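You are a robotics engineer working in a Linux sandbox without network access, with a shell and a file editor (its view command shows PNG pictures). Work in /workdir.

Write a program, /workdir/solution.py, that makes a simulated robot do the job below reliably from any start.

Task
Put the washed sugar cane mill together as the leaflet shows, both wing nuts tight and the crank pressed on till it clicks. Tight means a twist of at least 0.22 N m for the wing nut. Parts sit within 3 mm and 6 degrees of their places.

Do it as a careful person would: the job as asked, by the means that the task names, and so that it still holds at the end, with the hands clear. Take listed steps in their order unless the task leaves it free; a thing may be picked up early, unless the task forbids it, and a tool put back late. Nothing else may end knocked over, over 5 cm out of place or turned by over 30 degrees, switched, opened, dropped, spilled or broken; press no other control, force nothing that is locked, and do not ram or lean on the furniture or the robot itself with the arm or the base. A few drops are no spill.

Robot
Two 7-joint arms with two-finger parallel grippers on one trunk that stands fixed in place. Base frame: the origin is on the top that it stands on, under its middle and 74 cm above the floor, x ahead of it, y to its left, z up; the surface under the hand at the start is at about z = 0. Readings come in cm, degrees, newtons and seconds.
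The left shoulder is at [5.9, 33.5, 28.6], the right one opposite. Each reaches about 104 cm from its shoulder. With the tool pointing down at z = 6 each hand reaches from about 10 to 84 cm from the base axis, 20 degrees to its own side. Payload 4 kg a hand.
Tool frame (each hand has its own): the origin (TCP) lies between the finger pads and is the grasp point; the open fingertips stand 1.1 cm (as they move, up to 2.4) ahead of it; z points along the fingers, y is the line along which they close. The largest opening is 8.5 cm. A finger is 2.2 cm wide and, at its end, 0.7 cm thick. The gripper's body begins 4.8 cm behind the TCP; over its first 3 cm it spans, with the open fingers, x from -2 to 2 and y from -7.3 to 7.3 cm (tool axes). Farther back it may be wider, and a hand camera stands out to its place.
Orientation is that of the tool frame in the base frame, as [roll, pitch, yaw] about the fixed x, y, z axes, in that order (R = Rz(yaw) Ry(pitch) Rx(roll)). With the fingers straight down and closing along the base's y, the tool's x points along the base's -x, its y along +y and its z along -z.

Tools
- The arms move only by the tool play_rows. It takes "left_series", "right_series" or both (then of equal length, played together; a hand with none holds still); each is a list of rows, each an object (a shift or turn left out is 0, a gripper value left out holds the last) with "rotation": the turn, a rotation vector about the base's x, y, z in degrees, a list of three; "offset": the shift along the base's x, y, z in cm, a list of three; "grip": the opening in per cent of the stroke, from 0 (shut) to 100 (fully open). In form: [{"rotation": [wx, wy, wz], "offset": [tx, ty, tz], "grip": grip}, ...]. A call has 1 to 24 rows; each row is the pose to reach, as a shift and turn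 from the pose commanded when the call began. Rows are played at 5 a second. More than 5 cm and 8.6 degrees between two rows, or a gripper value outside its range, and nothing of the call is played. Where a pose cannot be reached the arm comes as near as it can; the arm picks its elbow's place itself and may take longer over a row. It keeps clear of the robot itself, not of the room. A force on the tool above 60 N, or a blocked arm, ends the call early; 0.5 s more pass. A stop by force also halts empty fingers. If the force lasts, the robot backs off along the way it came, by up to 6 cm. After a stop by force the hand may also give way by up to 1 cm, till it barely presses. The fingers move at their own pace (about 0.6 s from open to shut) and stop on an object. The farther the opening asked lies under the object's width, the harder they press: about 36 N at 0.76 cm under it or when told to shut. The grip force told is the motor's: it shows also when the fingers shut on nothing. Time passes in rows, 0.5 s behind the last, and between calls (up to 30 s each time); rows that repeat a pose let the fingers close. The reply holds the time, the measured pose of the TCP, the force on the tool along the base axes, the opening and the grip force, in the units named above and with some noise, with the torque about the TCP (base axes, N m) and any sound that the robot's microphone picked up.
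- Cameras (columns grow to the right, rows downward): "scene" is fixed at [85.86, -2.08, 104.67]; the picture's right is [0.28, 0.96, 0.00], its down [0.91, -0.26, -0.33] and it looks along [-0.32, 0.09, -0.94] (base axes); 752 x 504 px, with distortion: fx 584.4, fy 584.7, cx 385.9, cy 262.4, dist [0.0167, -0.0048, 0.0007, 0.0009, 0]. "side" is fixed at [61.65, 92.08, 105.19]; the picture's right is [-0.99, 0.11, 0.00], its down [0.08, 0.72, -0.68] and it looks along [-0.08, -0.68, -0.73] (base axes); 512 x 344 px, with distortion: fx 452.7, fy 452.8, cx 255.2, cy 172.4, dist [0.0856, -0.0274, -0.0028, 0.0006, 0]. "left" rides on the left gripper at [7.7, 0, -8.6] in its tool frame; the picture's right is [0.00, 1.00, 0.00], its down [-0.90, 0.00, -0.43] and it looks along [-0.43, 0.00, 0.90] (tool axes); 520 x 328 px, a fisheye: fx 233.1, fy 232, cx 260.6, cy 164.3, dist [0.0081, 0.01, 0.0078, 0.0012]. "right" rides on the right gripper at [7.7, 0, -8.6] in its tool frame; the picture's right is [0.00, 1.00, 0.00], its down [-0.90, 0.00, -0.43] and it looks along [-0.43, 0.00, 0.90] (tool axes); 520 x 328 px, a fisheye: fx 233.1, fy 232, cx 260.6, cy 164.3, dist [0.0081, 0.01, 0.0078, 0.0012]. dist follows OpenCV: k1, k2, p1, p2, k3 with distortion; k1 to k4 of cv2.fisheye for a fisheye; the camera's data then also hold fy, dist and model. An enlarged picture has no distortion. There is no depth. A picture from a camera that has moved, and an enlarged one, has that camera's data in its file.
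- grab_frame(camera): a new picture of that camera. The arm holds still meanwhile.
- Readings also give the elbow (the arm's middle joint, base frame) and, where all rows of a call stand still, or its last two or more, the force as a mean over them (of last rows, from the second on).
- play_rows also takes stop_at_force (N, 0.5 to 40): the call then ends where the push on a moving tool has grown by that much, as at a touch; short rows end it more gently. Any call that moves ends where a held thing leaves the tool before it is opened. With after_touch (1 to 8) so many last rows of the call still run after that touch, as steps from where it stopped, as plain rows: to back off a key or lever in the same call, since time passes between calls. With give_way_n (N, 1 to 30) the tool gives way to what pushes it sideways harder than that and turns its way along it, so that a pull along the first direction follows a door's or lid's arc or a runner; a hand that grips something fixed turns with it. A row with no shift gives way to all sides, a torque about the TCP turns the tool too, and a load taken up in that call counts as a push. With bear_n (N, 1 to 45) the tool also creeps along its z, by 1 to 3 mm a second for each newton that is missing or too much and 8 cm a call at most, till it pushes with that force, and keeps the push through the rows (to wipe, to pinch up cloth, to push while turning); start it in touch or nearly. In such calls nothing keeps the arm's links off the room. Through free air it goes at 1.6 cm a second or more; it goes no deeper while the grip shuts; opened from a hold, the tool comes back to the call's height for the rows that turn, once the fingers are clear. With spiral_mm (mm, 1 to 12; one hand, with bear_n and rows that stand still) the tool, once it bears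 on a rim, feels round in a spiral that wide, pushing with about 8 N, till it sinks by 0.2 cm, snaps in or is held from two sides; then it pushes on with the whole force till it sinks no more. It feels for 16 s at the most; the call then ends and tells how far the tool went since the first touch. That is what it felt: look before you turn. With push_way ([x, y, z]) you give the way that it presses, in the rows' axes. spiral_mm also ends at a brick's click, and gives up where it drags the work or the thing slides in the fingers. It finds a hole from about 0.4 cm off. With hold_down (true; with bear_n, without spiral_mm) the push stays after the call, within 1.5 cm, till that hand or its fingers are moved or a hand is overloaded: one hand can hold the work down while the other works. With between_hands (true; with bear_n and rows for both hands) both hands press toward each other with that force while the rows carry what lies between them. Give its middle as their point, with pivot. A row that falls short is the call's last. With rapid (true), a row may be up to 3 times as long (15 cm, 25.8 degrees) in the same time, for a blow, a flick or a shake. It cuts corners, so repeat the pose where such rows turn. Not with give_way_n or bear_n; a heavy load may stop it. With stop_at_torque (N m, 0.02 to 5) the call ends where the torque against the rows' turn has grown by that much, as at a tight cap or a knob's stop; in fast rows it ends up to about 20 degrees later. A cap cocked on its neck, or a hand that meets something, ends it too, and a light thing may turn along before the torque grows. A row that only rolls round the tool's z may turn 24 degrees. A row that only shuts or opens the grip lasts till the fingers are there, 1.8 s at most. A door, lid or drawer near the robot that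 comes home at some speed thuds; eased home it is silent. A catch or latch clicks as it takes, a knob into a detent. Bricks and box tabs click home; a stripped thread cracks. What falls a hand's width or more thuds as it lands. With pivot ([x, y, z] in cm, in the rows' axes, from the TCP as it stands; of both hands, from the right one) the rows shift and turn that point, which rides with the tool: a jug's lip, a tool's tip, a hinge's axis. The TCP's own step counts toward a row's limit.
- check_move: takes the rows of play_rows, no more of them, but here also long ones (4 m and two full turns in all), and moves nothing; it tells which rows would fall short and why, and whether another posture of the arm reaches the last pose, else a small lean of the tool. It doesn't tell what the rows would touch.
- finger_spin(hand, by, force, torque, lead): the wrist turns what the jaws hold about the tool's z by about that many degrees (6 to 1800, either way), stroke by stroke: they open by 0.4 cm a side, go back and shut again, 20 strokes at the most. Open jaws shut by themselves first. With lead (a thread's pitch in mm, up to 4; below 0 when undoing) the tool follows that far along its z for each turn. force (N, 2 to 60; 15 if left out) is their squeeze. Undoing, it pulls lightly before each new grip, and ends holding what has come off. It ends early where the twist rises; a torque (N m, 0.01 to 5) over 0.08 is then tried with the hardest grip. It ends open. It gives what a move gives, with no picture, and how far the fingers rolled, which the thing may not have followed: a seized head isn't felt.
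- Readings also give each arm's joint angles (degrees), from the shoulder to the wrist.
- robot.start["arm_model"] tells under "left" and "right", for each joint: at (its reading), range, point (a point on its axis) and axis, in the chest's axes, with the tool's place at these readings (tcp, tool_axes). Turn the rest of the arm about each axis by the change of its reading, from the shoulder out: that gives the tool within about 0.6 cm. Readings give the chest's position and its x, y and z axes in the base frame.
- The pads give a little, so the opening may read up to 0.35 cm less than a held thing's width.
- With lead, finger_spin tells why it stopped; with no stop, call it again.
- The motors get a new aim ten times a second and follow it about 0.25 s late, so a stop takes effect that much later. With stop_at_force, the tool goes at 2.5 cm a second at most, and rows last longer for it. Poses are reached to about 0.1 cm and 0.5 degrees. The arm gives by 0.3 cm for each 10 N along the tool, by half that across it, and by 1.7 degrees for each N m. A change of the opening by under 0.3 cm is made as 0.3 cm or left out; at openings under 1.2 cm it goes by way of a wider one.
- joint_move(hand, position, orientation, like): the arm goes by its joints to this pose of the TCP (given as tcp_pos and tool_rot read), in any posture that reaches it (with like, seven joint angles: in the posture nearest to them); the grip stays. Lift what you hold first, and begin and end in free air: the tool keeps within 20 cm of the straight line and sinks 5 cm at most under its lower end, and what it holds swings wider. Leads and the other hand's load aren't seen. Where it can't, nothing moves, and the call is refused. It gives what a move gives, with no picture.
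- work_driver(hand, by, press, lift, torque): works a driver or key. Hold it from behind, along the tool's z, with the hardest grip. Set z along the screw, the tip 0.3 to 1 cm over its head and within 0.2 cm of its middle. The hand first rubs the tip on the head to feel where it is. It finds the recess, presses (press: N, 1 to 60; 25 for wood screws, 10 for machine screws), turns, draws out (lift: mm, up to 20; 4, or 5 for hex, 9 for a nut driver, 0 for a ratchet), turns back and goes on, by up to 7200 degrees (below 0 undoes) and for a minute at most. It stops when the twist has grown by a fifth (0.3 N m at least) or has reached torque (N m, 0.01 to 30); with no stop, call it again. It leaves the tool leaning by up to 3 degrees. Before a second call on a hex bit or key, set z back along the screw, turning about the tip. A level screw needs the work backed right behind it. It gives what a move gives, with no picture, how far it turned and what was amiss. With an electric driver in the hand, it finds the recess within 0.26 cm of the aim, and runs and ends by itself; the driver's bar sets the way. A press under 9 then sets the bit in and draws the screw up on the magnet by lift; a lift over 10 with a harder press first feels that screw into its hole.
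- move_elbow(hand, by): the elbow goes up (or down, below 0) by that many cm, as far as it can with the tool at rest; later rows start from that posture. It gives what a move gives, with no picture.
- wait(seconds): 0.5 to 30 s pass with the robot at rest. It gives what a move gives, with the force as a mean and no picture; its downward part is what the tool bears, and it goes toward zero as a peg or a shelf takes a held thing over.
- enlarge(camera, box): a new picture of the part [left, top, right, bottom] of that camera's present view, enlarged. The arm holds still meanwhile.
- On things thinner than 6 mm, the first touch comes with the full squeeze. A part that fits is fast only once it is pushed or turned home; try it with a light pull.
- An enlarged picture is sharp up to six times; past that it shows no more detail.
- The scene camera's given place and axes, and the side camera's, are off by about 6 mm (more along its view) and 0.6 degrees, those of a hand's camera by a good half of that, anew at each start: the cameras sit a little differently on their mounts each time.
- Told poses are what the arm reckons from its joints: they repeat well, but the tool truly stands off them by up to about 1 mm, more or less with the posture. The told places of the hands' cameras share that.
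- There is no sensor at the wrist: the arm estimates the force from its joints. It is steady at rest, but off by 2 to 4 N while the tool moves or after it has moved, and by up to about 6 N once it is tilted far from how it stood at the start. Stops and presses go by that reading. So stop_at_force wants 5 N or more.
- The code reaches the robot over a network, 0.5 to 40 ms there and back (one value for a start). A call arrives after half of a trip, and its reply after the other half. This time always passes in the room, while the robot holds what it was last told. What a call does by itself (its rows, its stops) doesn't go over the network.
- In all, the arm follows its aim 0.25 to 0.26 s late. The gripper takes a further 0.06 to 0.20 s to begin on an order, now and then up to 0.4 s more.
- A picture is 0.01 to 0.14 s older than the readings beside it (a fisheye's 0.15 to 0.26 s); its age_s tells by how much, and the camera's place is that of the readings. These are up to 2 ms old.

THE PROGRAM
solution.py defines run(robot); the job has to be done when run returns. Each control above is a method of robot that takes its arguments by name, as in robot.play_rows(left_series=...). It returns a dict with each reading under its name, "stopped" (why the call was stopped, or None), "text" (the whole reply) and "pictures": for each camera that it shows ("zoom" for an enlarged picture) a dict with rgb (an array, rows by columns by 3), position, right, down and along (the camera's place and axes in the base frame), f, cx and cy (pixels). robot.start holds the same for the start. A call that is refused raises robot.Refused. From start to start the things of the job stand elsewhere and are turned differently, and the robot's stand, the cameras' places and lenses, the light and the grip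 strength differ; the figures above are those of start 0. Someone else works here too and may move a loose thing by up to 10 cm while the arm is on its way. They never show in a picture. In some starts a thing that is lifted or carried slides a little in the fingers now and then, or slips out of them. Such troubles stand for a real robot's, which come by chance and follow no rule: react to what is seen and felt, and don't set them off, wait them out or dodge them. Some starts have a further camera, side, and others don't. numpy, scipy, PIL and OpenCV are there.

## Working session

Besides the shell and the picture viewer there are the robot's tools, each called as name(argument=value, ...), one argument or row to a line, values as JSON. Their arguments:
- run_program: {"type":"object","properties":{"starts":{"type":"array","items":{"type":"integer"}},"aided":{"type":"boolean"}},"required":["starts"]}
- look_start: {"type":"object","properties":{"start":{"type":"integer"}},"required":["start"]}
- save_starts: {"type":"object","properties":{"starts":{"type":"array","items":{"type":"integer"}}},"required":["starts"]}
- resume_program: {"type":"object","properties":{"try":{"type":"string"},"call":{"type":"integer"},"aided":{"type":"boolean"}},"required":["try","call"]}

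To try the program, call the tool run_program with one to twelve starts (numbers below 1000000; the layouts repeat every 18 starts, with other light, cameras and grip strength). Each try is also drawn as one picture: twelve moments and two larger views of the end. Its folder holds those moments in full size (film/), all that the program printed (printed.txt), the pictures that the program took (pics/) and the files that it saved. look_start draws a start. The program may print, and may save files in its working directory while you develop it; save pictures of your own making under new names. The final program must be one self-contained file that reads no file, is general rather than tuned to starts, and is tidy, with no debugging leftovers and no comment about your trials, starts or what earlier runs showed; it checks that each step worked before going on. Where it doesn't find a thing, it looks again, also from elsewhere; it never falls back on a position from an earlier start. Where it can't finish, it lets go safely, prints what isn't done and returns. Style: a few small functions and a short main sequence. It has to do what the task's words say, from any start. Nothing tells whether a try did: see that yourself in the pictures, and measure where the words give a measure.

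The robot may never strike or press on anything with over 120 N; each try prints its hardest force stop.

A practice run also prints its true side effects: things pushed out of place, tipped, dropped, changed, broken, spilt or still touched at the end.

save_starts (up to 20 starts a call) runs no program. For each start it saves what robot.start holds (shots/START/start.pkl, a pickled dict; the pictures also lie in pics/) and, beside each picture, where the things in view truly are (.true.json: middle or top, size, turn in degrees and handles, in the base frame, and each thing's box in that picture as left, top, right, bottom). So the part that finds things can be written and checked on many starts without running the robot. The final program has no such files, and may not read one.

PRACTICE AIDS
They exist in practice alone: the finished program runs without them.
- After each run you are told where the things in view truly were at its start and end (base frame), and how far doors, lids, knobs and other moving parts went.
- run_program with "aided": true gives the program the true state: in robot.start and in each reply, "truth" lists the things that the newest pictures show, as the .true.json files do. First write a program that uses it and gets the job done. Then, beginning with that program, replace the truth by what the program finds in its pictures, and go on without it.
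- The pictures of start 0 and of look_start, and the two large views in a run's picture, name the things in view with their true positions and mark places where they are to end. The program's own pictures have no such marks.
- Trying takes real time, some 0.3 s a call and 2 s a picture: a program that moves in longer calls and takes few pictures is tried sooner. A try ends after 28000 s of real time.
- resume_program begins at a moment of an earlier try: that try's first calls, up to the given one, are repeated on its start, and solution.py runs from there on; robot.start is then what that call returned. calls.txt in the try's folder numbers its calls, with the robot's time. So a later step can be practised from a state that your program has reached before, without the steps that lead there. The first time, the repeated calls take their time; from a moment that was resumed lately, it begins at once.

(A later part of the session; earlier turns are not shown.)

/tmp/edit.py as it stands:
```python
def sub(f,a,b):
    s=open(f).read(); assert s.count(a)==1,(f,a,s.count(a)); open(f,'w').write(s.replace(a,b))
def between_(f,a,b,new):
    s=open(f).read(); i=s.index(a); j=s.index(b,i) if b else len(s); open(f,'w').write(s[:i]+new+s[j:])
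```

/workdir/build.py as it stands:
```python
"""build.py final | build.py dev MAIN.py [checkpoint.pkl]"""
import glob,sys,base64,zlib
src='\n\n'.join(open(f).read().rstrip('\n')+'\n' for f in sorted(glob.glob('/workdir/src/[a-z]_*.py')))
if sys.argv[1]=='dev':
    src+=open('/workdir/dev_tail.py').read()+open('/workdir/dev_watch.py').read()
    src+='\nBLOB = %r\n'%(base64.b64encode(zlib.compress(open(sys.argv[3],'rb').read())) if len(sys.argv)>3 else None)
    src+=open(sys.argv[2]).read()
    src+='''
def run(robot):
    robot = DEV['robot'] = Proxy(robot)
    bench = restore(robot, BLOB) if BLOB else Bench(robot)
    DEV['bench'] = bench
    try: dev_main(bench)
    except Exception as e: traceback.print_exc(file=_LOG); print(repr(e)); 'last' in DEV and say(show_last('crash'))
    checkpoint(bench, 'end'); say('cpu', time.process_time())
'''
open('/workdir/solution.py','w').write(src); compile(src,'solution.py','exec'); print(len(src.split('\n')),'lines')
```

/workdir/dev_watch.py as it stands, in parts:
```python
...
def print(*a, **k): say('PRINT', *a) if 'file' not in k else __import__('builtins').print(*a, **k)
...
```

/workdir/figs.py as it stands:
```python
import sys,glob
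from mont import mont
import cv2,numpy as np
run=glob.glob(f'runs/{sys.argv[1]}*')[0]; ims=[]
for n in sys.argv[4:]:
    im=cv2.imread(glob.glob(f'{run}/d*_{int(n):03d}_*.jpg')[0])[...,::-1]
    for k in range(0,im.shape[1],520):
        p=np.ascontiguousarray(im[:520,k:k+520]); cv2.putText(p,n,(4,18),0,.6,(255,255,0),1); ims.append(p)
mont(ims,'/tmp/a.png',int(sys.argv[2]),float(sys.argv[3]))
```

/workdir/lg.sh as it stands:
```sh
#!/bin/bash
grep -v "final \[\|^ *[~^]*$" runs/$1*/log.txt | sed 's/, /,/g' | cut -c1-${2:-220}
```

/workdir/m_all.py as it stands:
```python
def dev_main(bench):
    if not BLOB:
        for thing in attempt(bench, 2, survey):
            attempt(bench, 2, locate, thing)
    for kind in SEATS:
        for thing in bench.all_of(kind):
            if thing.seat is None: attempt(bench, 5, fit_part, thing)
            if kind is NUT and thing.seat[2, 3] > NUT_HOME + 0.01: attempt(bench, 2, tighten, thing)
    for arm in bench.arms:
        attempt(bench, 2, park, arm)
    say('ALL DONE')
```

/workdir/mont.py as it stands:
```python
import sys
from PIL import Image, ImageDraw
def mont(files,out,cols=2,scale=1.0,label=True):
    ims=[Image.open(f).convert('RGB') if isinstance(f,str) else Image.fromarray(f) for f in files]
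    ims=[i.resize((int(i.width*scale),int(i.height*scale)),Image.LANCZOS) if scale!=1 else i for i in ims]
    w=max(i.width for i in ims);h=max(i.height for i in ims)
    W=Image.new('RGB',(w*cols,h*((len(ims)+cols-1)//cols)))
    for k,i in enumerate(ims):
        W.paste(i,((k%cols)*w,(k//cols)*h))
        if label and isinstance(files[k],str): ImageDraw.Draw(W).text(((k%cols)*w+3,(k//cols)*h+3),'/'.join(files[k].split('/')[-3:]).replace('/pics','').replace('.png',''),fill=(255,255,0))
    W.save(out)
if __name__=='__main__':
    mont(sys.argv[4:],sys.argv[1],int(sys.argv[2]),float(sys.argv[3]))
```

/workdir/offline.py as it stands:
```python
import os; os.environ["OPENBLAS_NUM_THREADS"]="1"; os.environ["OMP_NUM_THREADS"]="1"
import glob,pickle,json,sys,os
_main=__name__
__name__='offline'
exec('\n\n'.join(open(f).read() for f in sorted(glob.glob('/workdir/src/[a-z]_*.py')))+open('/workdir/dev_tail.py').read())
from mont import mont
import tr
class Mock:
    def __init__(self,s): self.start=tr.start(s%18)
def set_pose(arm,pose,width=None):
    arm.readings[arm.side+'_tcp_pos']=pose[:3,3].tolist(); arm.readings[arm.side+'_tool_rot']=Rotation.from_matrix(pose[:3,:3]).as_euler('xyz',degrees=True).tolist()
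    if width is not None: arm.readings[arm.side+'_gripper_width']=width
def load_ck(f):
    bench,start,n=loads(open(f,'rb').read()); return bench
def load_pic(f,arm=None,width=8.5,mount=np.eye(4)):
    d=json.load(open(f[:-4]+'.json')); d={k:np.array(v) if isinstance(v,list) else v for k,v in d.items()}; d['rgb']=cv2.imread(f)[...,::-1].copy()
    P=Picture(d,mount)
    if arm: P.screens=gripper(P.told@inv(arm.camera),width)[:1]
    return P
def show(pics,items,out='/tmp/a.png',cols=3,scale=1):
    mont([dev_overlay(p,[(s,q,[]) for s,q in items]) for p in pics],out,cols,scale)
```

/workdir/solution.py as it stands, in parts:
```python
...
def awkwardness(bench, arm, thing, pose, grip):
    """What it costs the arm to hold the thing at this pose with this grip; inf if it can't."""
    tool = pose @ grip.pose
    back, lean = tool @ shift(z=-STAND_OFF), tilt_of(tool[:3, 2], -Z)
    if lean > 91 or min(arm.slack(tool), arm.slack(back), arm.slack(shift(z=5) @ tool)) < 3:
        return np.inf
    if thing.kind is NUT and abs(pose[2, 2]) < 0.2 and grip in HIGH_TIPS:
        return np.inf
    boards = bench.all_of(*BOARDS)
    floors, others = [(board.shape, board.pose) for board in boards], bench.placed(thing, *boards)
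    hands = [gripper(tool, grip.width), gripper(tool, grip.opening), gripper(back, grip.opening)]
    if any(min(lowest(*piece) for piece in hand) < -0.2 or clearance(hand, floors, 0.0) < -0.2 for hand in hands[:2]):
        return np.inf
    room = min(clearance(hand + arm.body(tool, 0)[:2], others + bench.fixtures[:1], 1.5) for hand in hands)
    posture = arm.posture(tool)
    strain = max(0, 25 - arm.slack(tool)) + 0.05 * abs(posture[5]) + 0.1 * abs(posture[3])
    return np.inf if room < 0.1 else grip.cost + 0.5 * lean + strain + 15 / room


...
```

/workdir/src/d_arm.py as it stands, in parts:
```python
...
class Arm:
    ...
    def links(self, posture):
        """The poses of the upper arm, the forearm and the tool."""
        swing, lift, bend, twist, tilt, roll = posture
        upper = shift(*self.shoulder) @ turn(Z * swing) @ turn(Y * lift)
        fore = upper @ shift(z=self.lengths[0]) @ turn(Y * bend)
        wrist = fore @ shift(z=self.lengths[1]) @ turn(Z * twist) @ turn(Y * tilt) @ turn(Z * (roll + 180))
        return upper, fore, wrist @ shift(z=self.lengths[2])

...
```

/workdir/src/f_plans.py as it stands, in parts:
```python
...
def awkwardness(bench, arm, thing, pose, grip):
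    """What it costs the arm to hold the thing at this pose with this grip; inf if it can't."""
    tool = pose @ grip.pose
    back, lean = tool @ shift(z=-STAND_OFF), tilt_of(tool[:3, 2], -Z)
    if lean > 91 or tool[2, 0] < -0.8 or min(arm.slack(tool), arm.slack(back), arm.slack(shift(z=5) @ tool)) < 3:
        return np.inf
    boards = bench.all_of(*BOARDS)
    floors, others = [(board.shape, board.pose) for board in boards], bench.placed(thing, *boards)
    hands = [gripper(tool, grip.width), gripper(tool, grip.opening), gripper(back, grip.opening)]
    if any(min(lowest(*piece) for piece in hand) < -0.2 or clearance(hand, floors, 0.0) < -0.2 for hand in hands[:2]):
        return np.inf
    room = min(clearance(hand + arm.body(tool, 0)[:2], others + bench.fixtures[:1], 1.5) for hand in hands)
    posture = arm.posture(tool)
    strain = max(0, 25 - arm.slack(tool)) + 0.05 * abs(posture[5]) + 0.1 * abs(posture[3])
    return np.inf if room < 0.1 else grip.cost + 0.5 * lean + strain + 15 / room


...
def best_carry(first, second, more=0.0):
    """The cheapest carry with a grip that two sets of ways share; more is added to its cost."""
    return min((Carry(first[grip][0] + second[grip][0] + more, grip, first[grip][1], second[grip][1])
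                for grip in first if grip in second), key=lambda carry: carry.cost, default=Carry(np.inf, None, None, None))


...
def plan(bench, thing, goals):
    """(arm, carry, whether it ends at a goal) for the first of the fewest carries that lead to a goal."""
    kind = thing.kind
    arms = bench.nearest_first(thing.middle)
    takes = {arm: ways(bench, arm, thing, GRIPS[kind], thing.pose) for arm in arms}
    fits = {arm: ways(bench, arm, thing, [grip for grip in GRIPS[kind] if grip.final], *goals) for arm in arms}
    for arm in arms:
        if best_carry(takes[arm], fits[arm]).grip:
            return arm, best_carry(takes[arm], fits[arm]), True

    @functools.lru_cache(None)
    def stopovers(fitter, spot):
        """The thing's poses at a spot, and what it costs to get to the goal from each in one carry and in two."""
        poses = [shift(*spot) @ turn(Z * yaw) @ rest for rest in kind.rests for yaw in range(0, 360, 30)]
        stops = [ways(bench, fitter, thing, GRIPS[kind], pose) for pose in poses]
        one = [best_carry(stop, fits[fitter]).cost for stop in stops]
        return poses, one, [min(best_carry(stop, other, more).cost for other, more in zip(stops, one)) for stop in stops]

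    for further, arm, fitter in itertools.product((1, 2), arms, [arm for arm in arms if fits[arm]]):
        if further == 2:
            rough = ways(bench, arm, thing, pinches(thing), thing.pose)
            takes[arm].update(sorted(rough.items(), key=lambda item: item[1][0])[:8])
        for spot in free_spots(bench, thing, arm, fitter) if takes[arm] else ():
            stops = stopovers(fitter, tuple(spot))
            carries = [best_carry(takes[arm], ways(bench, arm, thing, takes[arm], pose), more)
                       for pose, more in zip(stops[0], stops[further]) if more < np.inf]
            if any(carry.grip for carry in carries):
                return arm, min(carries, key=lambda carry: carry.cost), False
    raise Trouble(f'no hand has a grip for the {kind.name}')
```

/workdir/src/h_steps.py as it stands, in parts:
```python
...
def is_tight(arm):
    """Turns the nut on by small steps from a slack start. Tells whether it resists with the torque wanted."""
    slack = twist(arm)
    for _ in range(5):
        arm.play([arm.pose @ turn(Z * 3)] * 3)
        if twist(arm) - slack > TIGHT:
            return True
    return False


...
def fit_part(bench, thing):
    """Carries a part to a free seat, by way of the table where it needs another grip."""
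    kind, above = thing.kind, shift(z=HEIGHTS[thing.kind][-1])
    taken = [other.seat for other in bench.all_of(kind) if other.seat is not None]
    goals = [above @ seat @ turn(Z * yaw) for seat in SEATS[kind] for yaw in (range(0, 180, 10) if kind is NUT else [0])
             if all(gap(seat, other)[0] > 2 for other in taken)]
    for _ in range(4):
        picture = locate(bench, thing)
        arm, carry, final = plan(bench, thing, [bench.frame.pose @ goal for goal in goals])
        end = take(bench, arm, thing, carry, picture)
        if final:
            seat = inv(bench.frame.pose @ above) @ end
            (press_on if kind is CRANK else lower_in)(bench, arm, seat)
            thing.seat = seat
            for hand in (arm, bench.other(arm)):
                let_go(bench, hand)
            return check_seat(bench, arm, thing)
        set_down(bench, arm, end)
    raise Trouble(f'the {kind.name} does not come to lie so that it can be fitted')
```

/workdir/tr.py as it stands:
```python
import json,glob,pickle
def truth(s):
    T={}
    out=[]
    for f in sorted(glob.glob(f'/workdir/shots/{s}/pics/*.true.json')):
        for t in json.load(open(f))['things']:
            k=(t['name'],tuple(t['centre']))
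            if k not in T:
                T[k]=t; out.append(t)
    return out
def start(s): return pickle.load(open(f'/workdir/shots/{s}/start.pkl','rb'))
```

```bash
cd /workdir && cat > /tmp/t3.py <<'E'
exec(open('/workdir/offline.py').read())
b=load_ck('benches/4.pkl')
for a,p in ((b.left,[2,66,97,-82,92,-17]),(b.right,[-12,65,102,70,95,12]),(b.left,[0,64,113,-84,90,-3]),(b.left,[-15,62,80,-66,89,144])):
    print(a.links(p)[2][:3].round(1).tolist())
E
python3 /tmp/t3.py; ./lg.sh 029_start38 200 | awk '/^\[387 /{f=1} /^\[415 /{f=0} f'; python3 figs.py 029_start38 4 0.7 112 115 118 119
```

```text
[[-0.0, 1.0, -0.1, 50.2], [0.0, -0.1, -1.0, 3.9], [-1.0, -0.0, -0.0, 15.4]]
[[0.0, -1.0, -0.1, 45.6], [0.0, -0.1, 1.0, -11.8], [-1.0, -0.0, 0.0, 16.0]]
[[0.0, 1.0, -0.1, 42.2], [0.0, -0.1, -1.0, 2.2], [-1.0, -0.0, -0.0, 15.5]]
[[-0.1, -0.8, -0.5, 44.0], [-0.2, 0.6, -0.8, -6.5], [1.0, 0.0, -0.3, 15.4]]
[387 433s] taken wing nut width 3.52 force 41.7 [2.1,0.6,0.8] in hand [-0.08,0.47,0.23,17.6,0.4,-0.2]
[389 437s]     move_elbow right hand out of reach,approached as far as the arm can: row 1
[393 442s]    see_frame ['frame'] moved [0.02,0.06,0.0,-0.0,-0.0,-0.0] share 0.64 fig 115 
[393 443s]    held ['wing nut'] moved [0.01,-0.01,0.01,0.0,-0.0,-0.2] share 0.88 fig 116 err [-0.02,0.07,0.02] yaw 169.3/170.0 tilt 0.1/0 (call 390)
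[393 443s]    held ['wing nut'] moved [0.04,-0.01,0.03,0.0,-0.2,-0.1] share 0.89 fig 117 err [-0.02,0.1,0.04] yaw 169.4/170.0 tilt 0.3/0 (call 390)
[396 446s]    see_frame ['frame'] moved [-0.08,0.01,0.0,-0.0,-0.0,-0.0] share 0.77 fig 118 
[396 446s]    held ['wing nut'] moved [0.01,0.01,0.01,-0.0,-0.0,-0.4] share 0.84 fig 119 err [-0.04,0.09,0.1] yaw 169.0/170.0 tilt 0.4/0 (call 396)
[396 446s]    held ['wing nut'] moved [0.05,0.01,0.04,-0.0,-0.1,-0.1] share 0.86 fig 120 err [-0.05,0.14,0.12] yaw 169.2/170.0 tilt 0.3/0 (call 396)
[398 448s] lowered [-5.12,5.65,14.52,-0.1,-0.5,41.1] F [4.3,1.6,6.4] T [-0.42,-0.22,0.62] w 3.52 roll 12.0 elbow 1.7 567.2
[398 448s] let go at [-5.12,5.65,14.52,-0.1,-0.5,41.1] z 14.52 force [4.3,1.6,6.4]
[402 449s]    check_seat ['wing nut'] moved [-0.0,0.04,0.04,-0.0,-0.1,0.0] share 0.78 fig 121 err [-0.01,0.03,0.05] yaw 169.4/170.0 tilt 0.1/0 (call 402)
[402 450s]    check_seat ['wing nut'] moved [-0.05,0.3,0.18,0.8,-0.6,0.2] share 0.74 fig 122 err [-0.05,0.29,0.2] yaw 169.6/170.0 tilt 1.0/0 (call 402)
[402 450s] CHECKPOINT nut
[412 458s]    grasp ['wing nut'] moved [0.01,0.02,-0.09,0.2,0.5,0.3] share 0.69 fig 123 err [0.01,0.01,-0.07] yaw 169.6/170.0 tilt 0.6/0 (call 412)
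```

View /tmp/a.png

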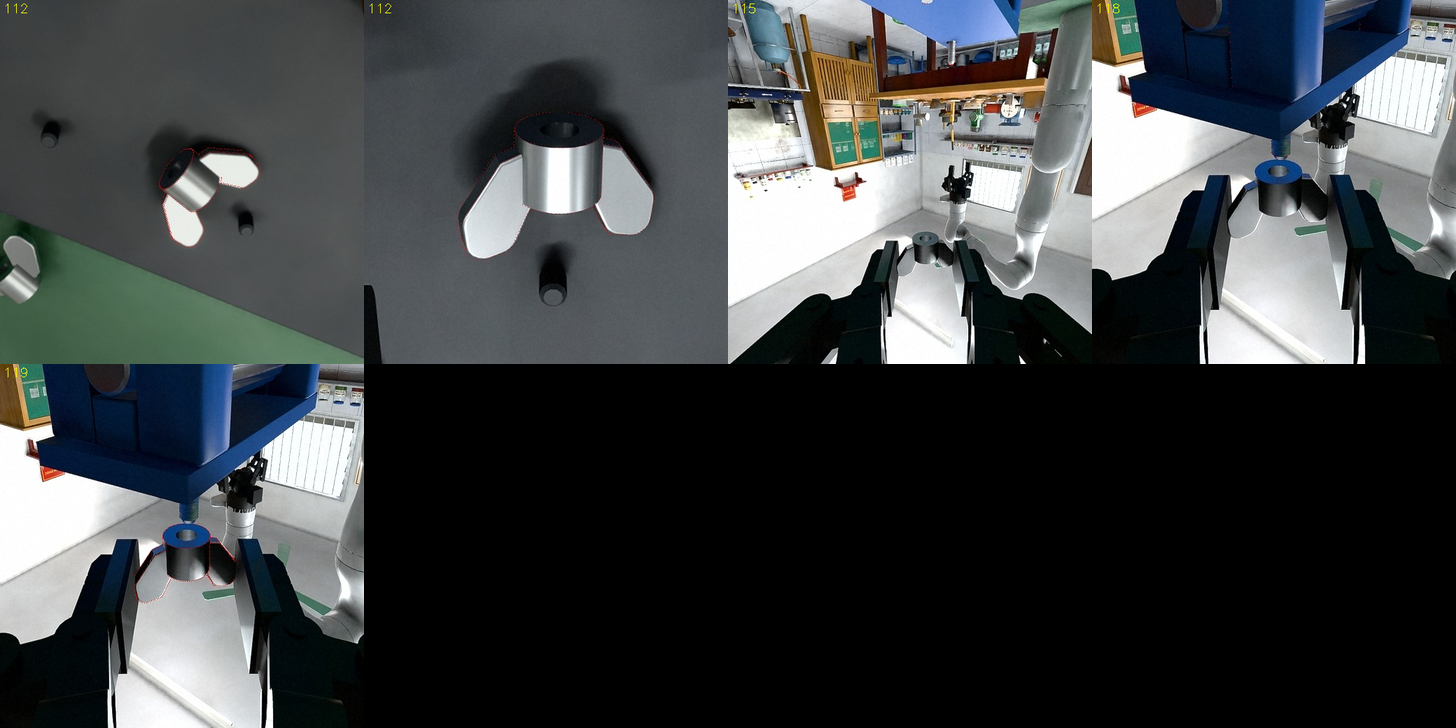

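```bash
cd /workdir && cat > /tmp/e1.py <<'E'
exec(open('/tmp/edit.py').read())
sub('src/f_plans.py',"    if lean > 91 or tool[2, 0] < -0.8 or min(","    if lean > 91 or min(")
E
python3 /tmp/e1.py; (timeout 570 python3 t_plan.py BLOCK,NUT 0 1 2 3 4 5 6 7 8 > /tmp/o1 2>&1 & timeout 570 python3 t_plan.py BLOCK,NUT 9 10 11 12 13 14 15 16 17 > /tmp/o2 2>&1; wait); cat /tmp/o1 /tmp/o2 | sed 's/ rows.*slack//'
```

```text
<string>:735: UserWarning: Gimbal lock detected. Setting third angle to zero since it is not possible to uniquely determine all angles.
0 yaw 117 | block r0(74) | block r0(91) | nut r3(116) | nut lP@50,17(374) l3(90) (5, 'right', [13.0, 69.0, 27.0, -0.0, 85.0, 68.0])
1 yaw 69 | block r0(79) | block r0(77) | nut lP@53,46(399) l3(93) | nut l0(40) (8, 'right', [8.0, 29.0, 115.0, -45.0, 22.0, 78.0])
2 yaw 128 | block r0(75) | block r0(75) | nut r3(84) | nut lP@47,15(394) l3(93) (3, 'left', [-18.0, 40.0, 137.0, 32.0, 33.0, 4.0])
3 yaw 164 | block r0(74) | block r0(74) | nut r3(137) | nut r0(39) (7, 'right', [12.0, 38.0, 97.0, 3.0, 21.0, -5.0])
4 yaw 102 | block r0(71) | block r0(72) | nut lP@50,49(295) l3(91) | nut l2@36,6(122) r3(86) (14, 'left', [-43.0, 40.0, 112.0, -0.0, 28.0, 47.0])
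5 yaw 99 | block l20@53,-27(190) r0(72) | block r0(75) | nut lP@48,56(281) l3(89) | nut l3@50,-18(112) r3(90) (11, 'left', [36.0, 29.0, 117.0, -50.0, 25.0, 95.0])
6 yaw 127 | block r0(75) | block r0(86) | nut lP@51,15(381) l3(89) | nut r0(38) (5, 'left', [-12.0, 40.0, 135.0, 23.0, 35.0, 4.0])
7 yaw 73 | block r0(76) | block r0(74) | nut lP@52,49(286) l3(91) | nut l3(180) (10, 'left', [-17.0, 46.0, 130.0, -120.0, 88.0, -4.0])
8 yaw 97 | block r1(93) | block r0(82) | nut l3(82) | nut l3@45,-14(119) r3(93) (3, 'left', [-10.0, 47.0, 58.0, 1.0, 17.0, 19.0])
<string>:735: UserWarning: Gimbal lock detected. Setting third angle to zero since it is not possible to uniquely determine all angles.
9 yaw 140 | block r0(72) | block r4@54,-40(140) r0(71) | nut r3(94) | nut r3(102) (6, 'right', [38.0, 39.0, 68.0, 70.0, 106.0, -34.0])
10 yaw 126 | block r15@54,-41(297) r0(71) | block r0(71) | nut r2(125) | nut r3(98) (2, 'right', [42.0, 34.0, 94.0, -46.0, 110.0, 83.0])
11 yaw 125 | block r0(73) | block r0(72) | nut r3(93) | nut !!! no hand has a grip for the wing nut @[22. 38.  1.] (4, 'right', [22.0, 42.0, 93.0, 61.0, 108.0, -114.0])
12 yaw 153 | block r0(73) | block r0(85) | nut r3(90) | nut r3(87) (6, 'right', [38.0, 39.0, 68.0, 70.0, 106.0, -34.0])
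13 yaw 110 | block r0(74) | block r0(75) | nut r3(93) | nut lP@28,-6(437) r3(194) (1, 'right', [25.0, 24.0, 93.0, 61.0, 111.0, 19.0])
14 yaw 112 | block r0(75) | block r0(76) | nut lP@51,52(427) l3(87) | nut l0(42) (17, 'left', [24.0, 26.0, 113.0, -3.0, 31.0, 11.0])
15 yaw 152 | block r0(76) | block r0(76) | nut lP@51,15(377) l3(90) | nut r3(89) (6, 'right', [38.0, 39.0, 68.0, 70.0, 106.0, -34.0])
16 yaw 109 | block r0(79) | block r0(75) | nut l3(89) | nut lP@46,58(437) l2(105) (2, 'left', [-77.0, 65.0, 66.0, 72.0, 110.0, -134.0])
17 yaw 126 | block r15@53,-43(197) r0(71) | block r0(74) | nut r3(96) | nut r3(117) (3, 'right', [-12.0, 48.0, 88.0, 69.0, 109.0, 40.0])
```

```bash
cd /workdir && cat > /tmp/e1.py <<'E'
exec(open('/tmp/edit.py').read())
sub('src/f_plans.py','''        """The thing's poses at a spot, and what it costs to get to the goal from each in one carry and in two."""''','''        """The thing's poses at a spot, and what it costs to get to the goal from each in one carry, in two and at all."""''')
sub('src/f_plans.py',"""        return poses, one, [min(best_carry(stop, other, more).cost for other, more in zip(stops, one)) for stop in stops]
""","""        two = [min(best_carry(stop, other, more).cost for other, more in zip(stops, one)) for stop in stops]
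        return poses, one, two, [0] * len(poses)
""")
sub('src/f_plans.py',"itertools.product((1, 2), arms,","itertools.product((1, 2, 3), arms,")
sub('src/h_steps.py',"    for _ in range(4):\n        picture = locate","    for _ in range(5):\n        picture = locate")
E
python3 /tmp/e1.py; timeout 500 python3 t_plan.py NUT 11; python3 build.py dev m_all.py
```

```text
11 yaw 125 | nut r3(93) | nut lP@51,16(314 6s) lP@51,16(181 7s) lP@51,16(181 7s) lP@51,16(181 7s) lP@51,16(181 7s) !!! the wing nut does not come to lie so that it can be fitted @[51. 16.  1.] rows 420 slack (3, 'left', [-13.0, 40.0, 137.0, 29.0, 33.0, 3.0])
1768 lines
<string>:735: UserWarning: Gimbal lock detected. Setting third angle to zero since it is not possible to uniquely determine all angles.
```

run_program(
  starts=[39,40,41,42,43,44,45,46,47],
  aided=true,
)

```text
start 39: the program ran to its end; ended at 1197 s after 697 calls; force stops 0; side effects: none; picture: runs/030_start39/film.png
truly, at the start (base frame, cm): blue mill frame middle [46.4, -4.6, 7.6], turned 164.0 degrees; juice pan middle [78.6, -33.8, 1.6], turned -177.0 degrees; sieve plate middle [67.8, -12.4, 2.9], turned 135.0 degrees; grooved lower roller middle [23.2, 15.4, 2.8], turned -124.0 degrees; fluted drive roller middle [18.2, 9.6, 2.8], turned -122.0 degrees; brass bearing block middle [71.7, -17.7, 2.4], turned 87.0 degrees; brass bearing block middle [64.5, -14.1, 2.4], turned 83.0 degrees; blue top plate middle [54.7, -26.0, 1.6], turned -148.0 degrees; wing nut middle [23.4, 27.1, 1.6], turned -125.0 degrees; wing nut middle [23.3, 32.2, 1.9], turned 149.0 degrees; mill crank middle [31.9, 23.7, 2.1], turned -121.0 degrees; cane mill leaflet middle [29.9, -30.0, 13.3], turned 131.0 degrees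; wide dark parts board middle [66.4, -21.6, 0.9], turned 135.0 degrees; long dark parts board middle [24.2, 18.9, 0.8], turned 149.0 degrees
truly, at the end (base frame, cm): blue mill frame middle [46.4, -4.6, 7.6], turned 164.0 degrees; juice pan middle [46.5, -4.2, 2.5], turned 164.0 degrees; sieve plate middle [47.4, -0.8, 3.9], turned 164.0 degrees; grooved lower roller middle [45.4, -8.2, 6.4], turned -106.0 degrees; fluted drive roller middle [44.0, -7.9, 10.6], turned -106.0 degrees; brass bearing block middle [40.3, -6.8, 8.5], turned 164.0 degrees; brass bearing block middle [50.4, -9.6, 8.5], turned 164.0 degrees; blue top plate middle [45.4, -8.3, 12.6], turned 164.0 degrees; wing nut middle [40.9, -5.0, 14.9], turned 9.0 degrees; wing nut middle [49.8, -11.5, 14.9], turned -10.0 degrees; mill crank middle [31.9, 23.7, 2.1], turned -121.0 degrees; long dark parts board middle [24.2, 18.9, 0.8], turned 149.0 degrees

start 40: the program ran to its end; ended at 1211 s after 740 calls; force stops 0; side effects: mill crank is still touched; picture: runs/030_start40/film.png
truly, at the start (base frame, cm): blue mill frame middle [52.2, -6.7, 7.6], turned 102.0 degrees; juice pan middle [50.5, -40.3, 1.9], turned 90.0 degrees; sieve plate middle [58.0, -27.0, 2.9], turned 90.0 degrees; grooved lower roller middle [47.5, 25.5, 2.8], turned 179.0 degrees; fluted drive roller middle [40.0, 26.9, 2.8], turned -180.0 degrees; brass bearing block middle [54.3, -46.8, 1.6], turned 79.0 degrees; brass bearing block middle [52.3, -24.7, 2.4], turned 112.0 degrees; blue top plate middle [38.8, -28.2, 1.6], turned 137.0 degrees; wing nut middle [55.3, 31.5, 1.6], turned -87.0 degrees; wing nut middle [56.9, 41.3, 0.8], turned 154.0 degrees; mill crank middle [59.1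, 22.3, 2.1], turned 180.0 degrees; long dark parts board middle [51.0, 26.5, 0.8], turned 90.0 degrees; cane mill leaflet middle [19.2, -6.0, 13.3], turned 91.0 degrees; wide dark parts board middle [50.5, -32.5, 0.9], turned 90.0 degrees
truly, at the end (base frame, cm): blue mill frame middle [52.2, -6.7, 7.6], turned 103.0 degrees; juice pan middle [52.6, -6.6, 2.5], turned -77.0 degrees; sieve plate middle [55.8, -5.8, 3.9], turned 102.0 degrees; grooved lower roller middle [48.6, -7.5, 6.4], turned 13.0 degrees; fluted drive roller middle [48.3, -6.3, 10.6], turned 12.0 degrees; brass bearing block middle [47.5, -2.4, 8.5], turned 102.0 degrees; brass bearing block middle [49.7, -12.6, 8.5], turned 102.0 degrees; blue top plate middle [48.6, -7.5, 12.6], turned -77.0 degrees; wing nut middle [49.3, -2.0, 14.9], turned -8.0 degrees; wing nut middle [47.8, -13.0, 14.9], turned 120.0 degrees; mill crank middle [55.4, 27.8, 15.9], turned -92.0 degrees; long dark parts board middle [51.0, 26.5, 0.8], turned 90.0 degrees

start 41: the program ran to its end; ended at 94 s after 74 calls; force stops 0; side effects: none; picture: runs/030_start41/film.png
truly, at the start (base frame, cm): blue mill frame middle [49.2, 6.8, 7.6], turned 99.0 degrees; juice pan middle [50.5, -30.3, 1.9], turned 90.0 degrees; sieve plate middle [58.0, -17.0, 2.9], turned 90.0 degrees; grooved lower roller middle [50.3, 33.4, 2.8], turned -178.0 degrees; fluted drive roller middle [42.7, 34.4, 2.8], turned -177.0 degrees; brass bearing block middle [51.3, -39.9, 1.6], turned 97.0 degrees; brass bearing block middle [53.8, -7.3, 1.6], turned -30.0 degrees; blue top plate middle [46.5, -16.3, 2.0], turned 179.0 degrees; wing nut middle [58.5, 38.0, 1.6], turned -99.0 degrees; wing nut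 middle [55.2, 50.2, 0.8], turned -94.0 degrees; mill crank middle [62.0, 30.7, 2.1], turned -177.0 degrees; long dark parts board middle [53.7, 34.5, 0.8], turned 93.0 degrees; cane mill leaflet middle [19.5, -1.0, 13.3], turned 79.0 degrees; wide dark parts board middle [50.5, -22.5, 0.9], turned 90.0 degrees
truly, at the end (base frame, cm): blue mill frame middle [49.2, 6.8, 7.6], turned 99.0 degrees; juice pan middle [50.5, -30.3, 1.9], turned 90.0 degrees; sieve plate middle [58.0, -17.0, 2.9], turned 90.0 degrees; grooved lower roller middle [50.3, 33.4, 2.8], turned -178.0 degrees; fluted drive roller middle [42.7, 34.4, 2.8], turned -177.0 degrees; brass bearing block middle [51.3, -39.9, 1.6], turned 97.0 degrees; brass bearing block middle [53.8, -7.3, 1.6], turned -30.0 degrees; blue top plate middle [46.5, -16.3, 2.0], turned 179.0 degrees; wing nut middle [58.5, 38.0, 1.6], turned -99.0 degrees; wing nut middle [55.2, 50.2, 0.8], turned -94.0 degrees; mill crank middle [62.0, 30.7, 2.1], turned -177.0 degrees; cane mill leaflet middle [19.5, -1.0, 13.3], turned 79.0 degrees; long dark parts board middle [53.7, 34.5, 0.8], turned 93.0 degrees; wide dark parts board middle [50.5, -22.5, 0.9], turned 90.0 degrees

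start 42: the program ran to its end; ended at 1179 s after 708 calls; force stops 0; side effects: none; picture: runs/030_start42/film.png
truly, at the start (base frame, cm): blue mill frame middle [45.8, -4.3, 7.6], turned 127.0 degrees; juice pan middle [74.7, -26.6, 1.9], turned -41.0 degrees; sieve plate middle [67.2, -13.4, 2.9], turned 135.0 degrees; grooved lower roller middle [23.2, 13.5, 2.8], turned -140.0 degrees; fluted drive roller middle [16.6, 9.7, 2.8], turned -139.0 degrees; brass bearing block middle [73.5, -15.8, 2.4], turned -170.0 degrees; brass bearing block middle [62.6, -17.2, 2.4], turned 19.0 degrees; blue top plate middle [56.8, -27.5, 1.6], turned 49.0 degrees; wing nut middle [23.3, 24.8, 1.9], turned 131.0 degrees; wing nut middle [22.1, 37.0, 0.8], turned -22.0 degrees; mill crank middle [34.1, 18.6, 2.1], turned -139.0 degrees; cane mill leaflet middle [21.0, -21.6, 13.3], turned 128.0 degrees; long dark parts board middle [25.2, 16.5, 0.8], turned 131.0 degrees; wide dark parts board middle [65.8, -22.6, 0.9], turned 135.0 degrees
truly, at the end (base frame, cm): blue mill frame middle [45.7, -4.3, 7.6], turned 127.0 degrees; juice pan middle [45.9, -4.1, 2.5], turned 127.0 degrees; sieve plate middle [48.8, -2.0, 3.9], turned 127.0 degrees; grooved lower roller middle [42.7, -6.5, 6.4], turned 37.0 degrees; fluted drive roller middle [41.8, -5.4, 10.6], turned -143.0 degrees; brass bearing block middle [45.8, -10.7, 8.5], turned 127.0 degrees; brass bearing block middle [39.6, -2.4, 8.5], turned 126.0 degrees; blue top plate middle [42.8, -6.5, 12.6], turned -53.0 degrees; wing nut middle [44.3, -11.8, 14.9], turned 7.0 degrees; wing nut middle [41.1, -1.2, 14.9], turned -28.0 degrees; mill crank middle [34.1, 18.6, 2.1], turned -139.0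 degrees; long dark parts board middle [25.2, 16.5, 0.8], turned 131.0 degrees; cane mill leaflet middle [21.0, -21.6, 13.3], turned 128.0 degrees

start 43: the program ran to its end; ended at 524 s after 378 calls; force stops 0; side effects: none; picture: runs/030_start43/film.png
truly, at the start (base frame, cm): blue mill frame middle [51.3, -4.7, 7.6], turned 73.0 degrees; juice pan middle [51.0, -47.6, 1.7], turned -5.0 degrees; sieve plate middle [59.3, -27.2, 2.9], turned 90.0 degrees; grooved lower roller middle [48.5, 24.0, 2.8], turned -178.0 degrees; fluted drive roller middle [40.9, 25.1, 2.8], turned -177.0 degrees; brass bearing block middle [54.4, -33.7, 2.4], turned -123.0 degrees; brass bearing block middle [54.9, -21.2, 2.4], turned 27.0 degrees; blue top plate middle [44.3, -27.2, 2.0], turned 90.0 degrees; wing nut middle [61.0, 30.4, 1.6], turned 84.0 degrees; wing nut middle [59.5, 41.0, 0.8], turned -49.0 degrees; mill crank middle [60.2, 21.5, 2.1], turned -177.0 degrees; cane mill leaflet middle [21.5, -6.3, 13.3], turned 93.0 degrees; wide dark parts board middle [51.8, -32.7, 0.9], turned 90.0 degrees; long dark parts board middle [51.9, 25.2, 0.8], turned 93.0 degrees
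truly, at the end (base frame, cm): blue mill frame middle [51.3, -4.7, 7.6], turned 73.0 degrees; juice pan middle [51.5, -4.8, 2.5], turned 73.0 degrees; sieve plate middle [54.8, -5.8, 3.9], turned 72.0 degrees; grooved lower roller middle [47.7, -3.6, 6.4], turned 163.0 degrees; fluted drive roller middle [48.1, -2.2, 10.6], turned -17.0 degrees; brass bearing block middle [46.1, -8.6, 8.5], turned -107.0 degrees; brass bearing block middle [49.3, 1.4, 8.5], turned 73.0 degrees; blue top plate middle [47.8, -3.5, 12.6], turned 73.0 degrees; wing nut middle [60.9, 30.3, 1.5], turned 84.0 degrees; wing nut middle [59.5, 41.0, 0.8], turned -49.0 degrees; mill crank middle [60.2, 21.7, 2.1], turned -177.0 degrees; long dark parts board middle [51.9, 25.4, 0.8], turned 93.0 degrees

start 44: the program ran to its end; ended at 1231 s after 787 calls; force stops 0; side effects: none; picture: runs/030_start44/film.png
truly, at the start (base frame, cm): blue mill frame middle [46.7, 9.7, 7.6], turned 97.0 degrees; juice pan middle [44.1, -35.1, 1.7], turned 147.0 degrees; sieve plate middle [53.2, -12.8, 2.9], turned 96.0 degrees; grooved lower roller middle [42.6, 42.4, 2.8], turned 174.0 degrees; fluted drive roller middle [35.2, 44.1, 2.8], turned 175.0 degrees; brass bearing block middle [46.4, -19.4, 2.4], turned 18.0 degrees; brass bearing block middle [46.7, -3.5, 1.6], turned 118.0 degrees; blue top plate middle [38.3, -14.3, 2.0], turned 96.0 degrees; wing nut middle [48.5, 49.3, 1.5], turned -55.0 degrees; wing nut middle [55.5, 53.9, 1.5], turned -34.0 degrees; mill crank middle [54.1, 38.7, 2.1], turned 178.0 degrees; cane mill leaflet middle [15.7, -0.9, 13.3], turned 90.0 degrees; long dark parts board middle [46.2, 43.2, 0.8], turned 88.0 degrees; wide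 dark parts board middle [46.3, -19.0, 0.9], turned 96.0 degrees
truly, at the end (base frame, cm): blue mill frame middle [46.7, 9.7, 7.6], turned 97.0 degrees; juice pan middle [47.0, 9.7, 2.5], turned 97.0 degrees; sieve plate middle [50.5, 10.1, 3.9], turned 96.0 degrees; grooved lower roller middle [43.0, 9.3, 6.4], turned 6.0 degrees; fluted drive roller middle [42.9, 10.6, 10.6], turned 6.0 degrees; brass bearing block middle [43.6, 4.1, 8.5], turned -83.0 degrees; brass bearing block middle [42.4, 14.5, 8.5], turned 97.0 degrees; blue top plate middle [43.0, 9.3, 12.6], turned 97.0 degrees; wing nut middle [44.3, 14.7, 14.9], turned -48.0 degrees; wing nut middle [41.7, 3.9, 14.9], turned 144.0 degrees; mill crank middle [41.7, 20.9, 6.8], turned -150.0 degrees

start 45: the program ran to its end; ended at 1226 s after 743 calls; force stops 0; side effects: none; picture: runs/030_start45/film.png
truly, at the start (base frame, cm): blue mill frame middle [45.4, -4.1, 7.6], turned 140.0 degrees; juice pan middle [73.1, -33.7, 1.9], turned 169.0 degrees; sieve plate middle [69.0, -14.1, 2.9], turned 135.0 degrees; grooved lower roller middle [26.2, 15.8, 2.8], turned -121.0 degrees; fluted drive roller middle [21.4, 9.8, 2.8], turned -120.0 degrees; brass bearing block middle [66.6, -21.5, 2.4], turned 135.0 degrees; brass bearing block middle [53.9, -12.3, 1.6], turned -48.0 degrees; blue top plate middle [54.7, -26.1, 2.0], turned -41.0 degrees; wing nut middle [24.2, 26.9, 1.6], turned -99.0 degrees; wing nut middle [28.1, 30.9, 1.6], turned 122.0 degrees; mill crank middle [34.4, 24.5, 2.1], turned -118.0 degrees; cane mill leaflet middle [23.6, -24.8, 13.3], turned 134.0 degrees; long dark parts board middle [26.9, 19.4, 0.8], turned 152.0 degrees; wide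 dark parts board middle [67.7, -23.3, 0.9], turned 135.0 degrees
truly, at the end (base frame, cm): blue mill frame middle [45.4, -4.1, 7.6], turned 139.0 degrees; juice pan middle [45.6, -3.9, 2.5], turned 139.0 degrees; sieve plate middle [47.8, -1.2, 3.9], turned 140.0 degrees; grooved lower roller middle [43.1, -7.1, 6.4], turned -127.0 degrees; fluted drive roller middle [42.0, -6.1, 10.6], turned -130.0 degrees; brass bearing block middle [46.9, -10.4, 8.5], turned 139.0 degrees; brass bearing block middle [39.0, -3.6, 8.5], turned -41.0 degrees; blue top plate middle [43.0, -7.1, 12.6], turned -41.0 degrees; wing nut middle [45.7, -11.8, 14.9], turned 179.0 degrees; wing nut middle [40.3, -2.2, 14.9], turned 10.0 degrees; mill crank middle [34.1, 0.6, 6.8], turned 1.0 degrees

start 46: the program ran to its end; ended at 685 s after 443 calls; force stops 0; side effects: none; picture: runs/030_start46/film.png
truly, at the start (base frame, cm): blue mill frame middle [47.8, -3.9, 7.6], turned 126.0 degrees; juice pan middle [80.3, -25.0, 1.9], turned -141.0 degrees; sieve plate middle [67.2, -13.4, 2.9], turned 135.0 degrees; grooved lower roller middle [24.9, 14.1, 2.8], turned -134.0 degrees; fluted drive roller middle [18.8, 9.6, 2.8], turned -133.0 degrees; brass bearing block middle [65.9, -21.3, 2.4], turned 80.0 degrees; brass bearing block middle [61.5, -5.1, 0.9], turned -49.0 degrees; blue top plate middle [53.2, -24.4, 1.6], turned 17.0 degrees; wing nut middle [29.0, 24.5, 1.6], turned 179.0 degrees; wing nut middle [21.3, 35.8, 0.8], turned -38.0 degrees; mill crank middle [35.1, 20.4, 2.1], turned -133.0 degrees; cane mill leaflet middle [26.2, -26.6, 13.3], turned 133.0 degrees; long dark parts board middle [26.6, 17.3, 0.8], turned 137.0 degrees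; wide dark parts board middle [65.8, -22.6, 0.9], turned 135.0 degrees
truly, at the end (base frame, cm): blue mill frame middle [47.8, -3.9, 7.6], turned 126.0 degrees; juice pan middle [48.0, -3.8, 2.5], turned 126.0 degrees; sieve plate middle [50.9, -1.8, 3.9], turned 126.0 degrees; grooved lower roller middle [44.7, -6.1, 6.4], turned 35.0 degrees; fluted drive roller middle [44.0, -5.0, 10.6], turned -145.0 degrees; brass bearing block middle [41.7, -1.8, 8.5], turned 126.0 degrees; brass bearing block middle [47.7, -10.3, 8.5], turned 125.0 degrees; blue top plate middle [44.7, -6.1, 12.6], turned 126.0 degrees; wing nut middle [28.5, 25.0, 1.5], turned -151.0 degrees; wing nut middle [21.3, 35.8, 0.8], turned -38.0 degrees; mill crank middle [35.2, 20.5, 2.1], turned -133.0 degrees; long dark parts board middle [26.7, 17.4, 0.8], turned 137.0 degrees

start 47: the program ran to its end; ended at 1221 s after 777 calls; force stops 0; side effects: mill crank is still touched; picture: runs/030_start47/film.png
truly, at the start (base frame, cm): blue mill frame middle [44.8, -1.8, 7.6], turned 125.0 degrees; juice pan middle [74.5, -29.3, 1.9], turned -115.0 degrees; sieve plate middle [67.2, -13.4, 2.9], turned 135.0 degrees; grooved lower roller middle [26.2, 17.8, 2.8], turned -142.0 degrees; fluted drive roller middle [19.5, 14.2, 2.8], turned -141.0 degrees; brass bearing block middle [64.7, -20.8, 2.4], turned 135.0 degrees; brass bearing block middle [56.7, -9.6, 1.6], turned 169.0 degrees; blue top plate middle [56.6, -24.0, 2.0], turned 135.0 degrees; wing nut middle [25.2, 27.6, 1.6], turned 106.0 degrees; wing nut middle [22.3, 38.2, 0.8], turned -24.0 degrees; mill crank middle [37.2, 22.6, 2.1], turned -141.0 degrees; cane mill leaflet middle [26.5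, -25.7, 13.3], turned 131.0 degrees; long dark parts board middle [28.3, 20.8, 0.8], turned 129.0 degrees
truly, at the end (base frame, cm): blue mill frame middle [44.8, -1.8, 7.6], turned 125.0 degrees; juice pan middle [45.1, -1.7, 2.5], turned 125.0 degrees; sieve plate middle [47.9, 0.3, 3.9], turned -55.0 degrees; grooved lower roller middle [41.8, -4.0, 6.4], turned 35.0 degrees; fluted drive roller middle [41.1, -2.9, 10.6], turned -145.0 degrees; brass bearing block middle [44.8, -8.3, 8.5], turned 125.0 degrees; brass bearing block middle [38.8, 0.3, 8.5], turned 125.0 degrees; blue top plate middle [41.7, -4.0, 12.6], turned -55.0 degrees; wing nut middle [43.2, -9.3, 14.9], turned 178.0 degrees; wing nut middle [40.4, 1.4, 14.9], turned 107.0 degrees; mill crank middle [58.3, -47.8, 25.1], turned -104.0 degrees; wide dark parts board middle [65.8, -22.6, 0.9], turned 135.0 degrees; cane mill leaflet middle [26.5, -25.7, 13.3], turned 131.0 degrees
```

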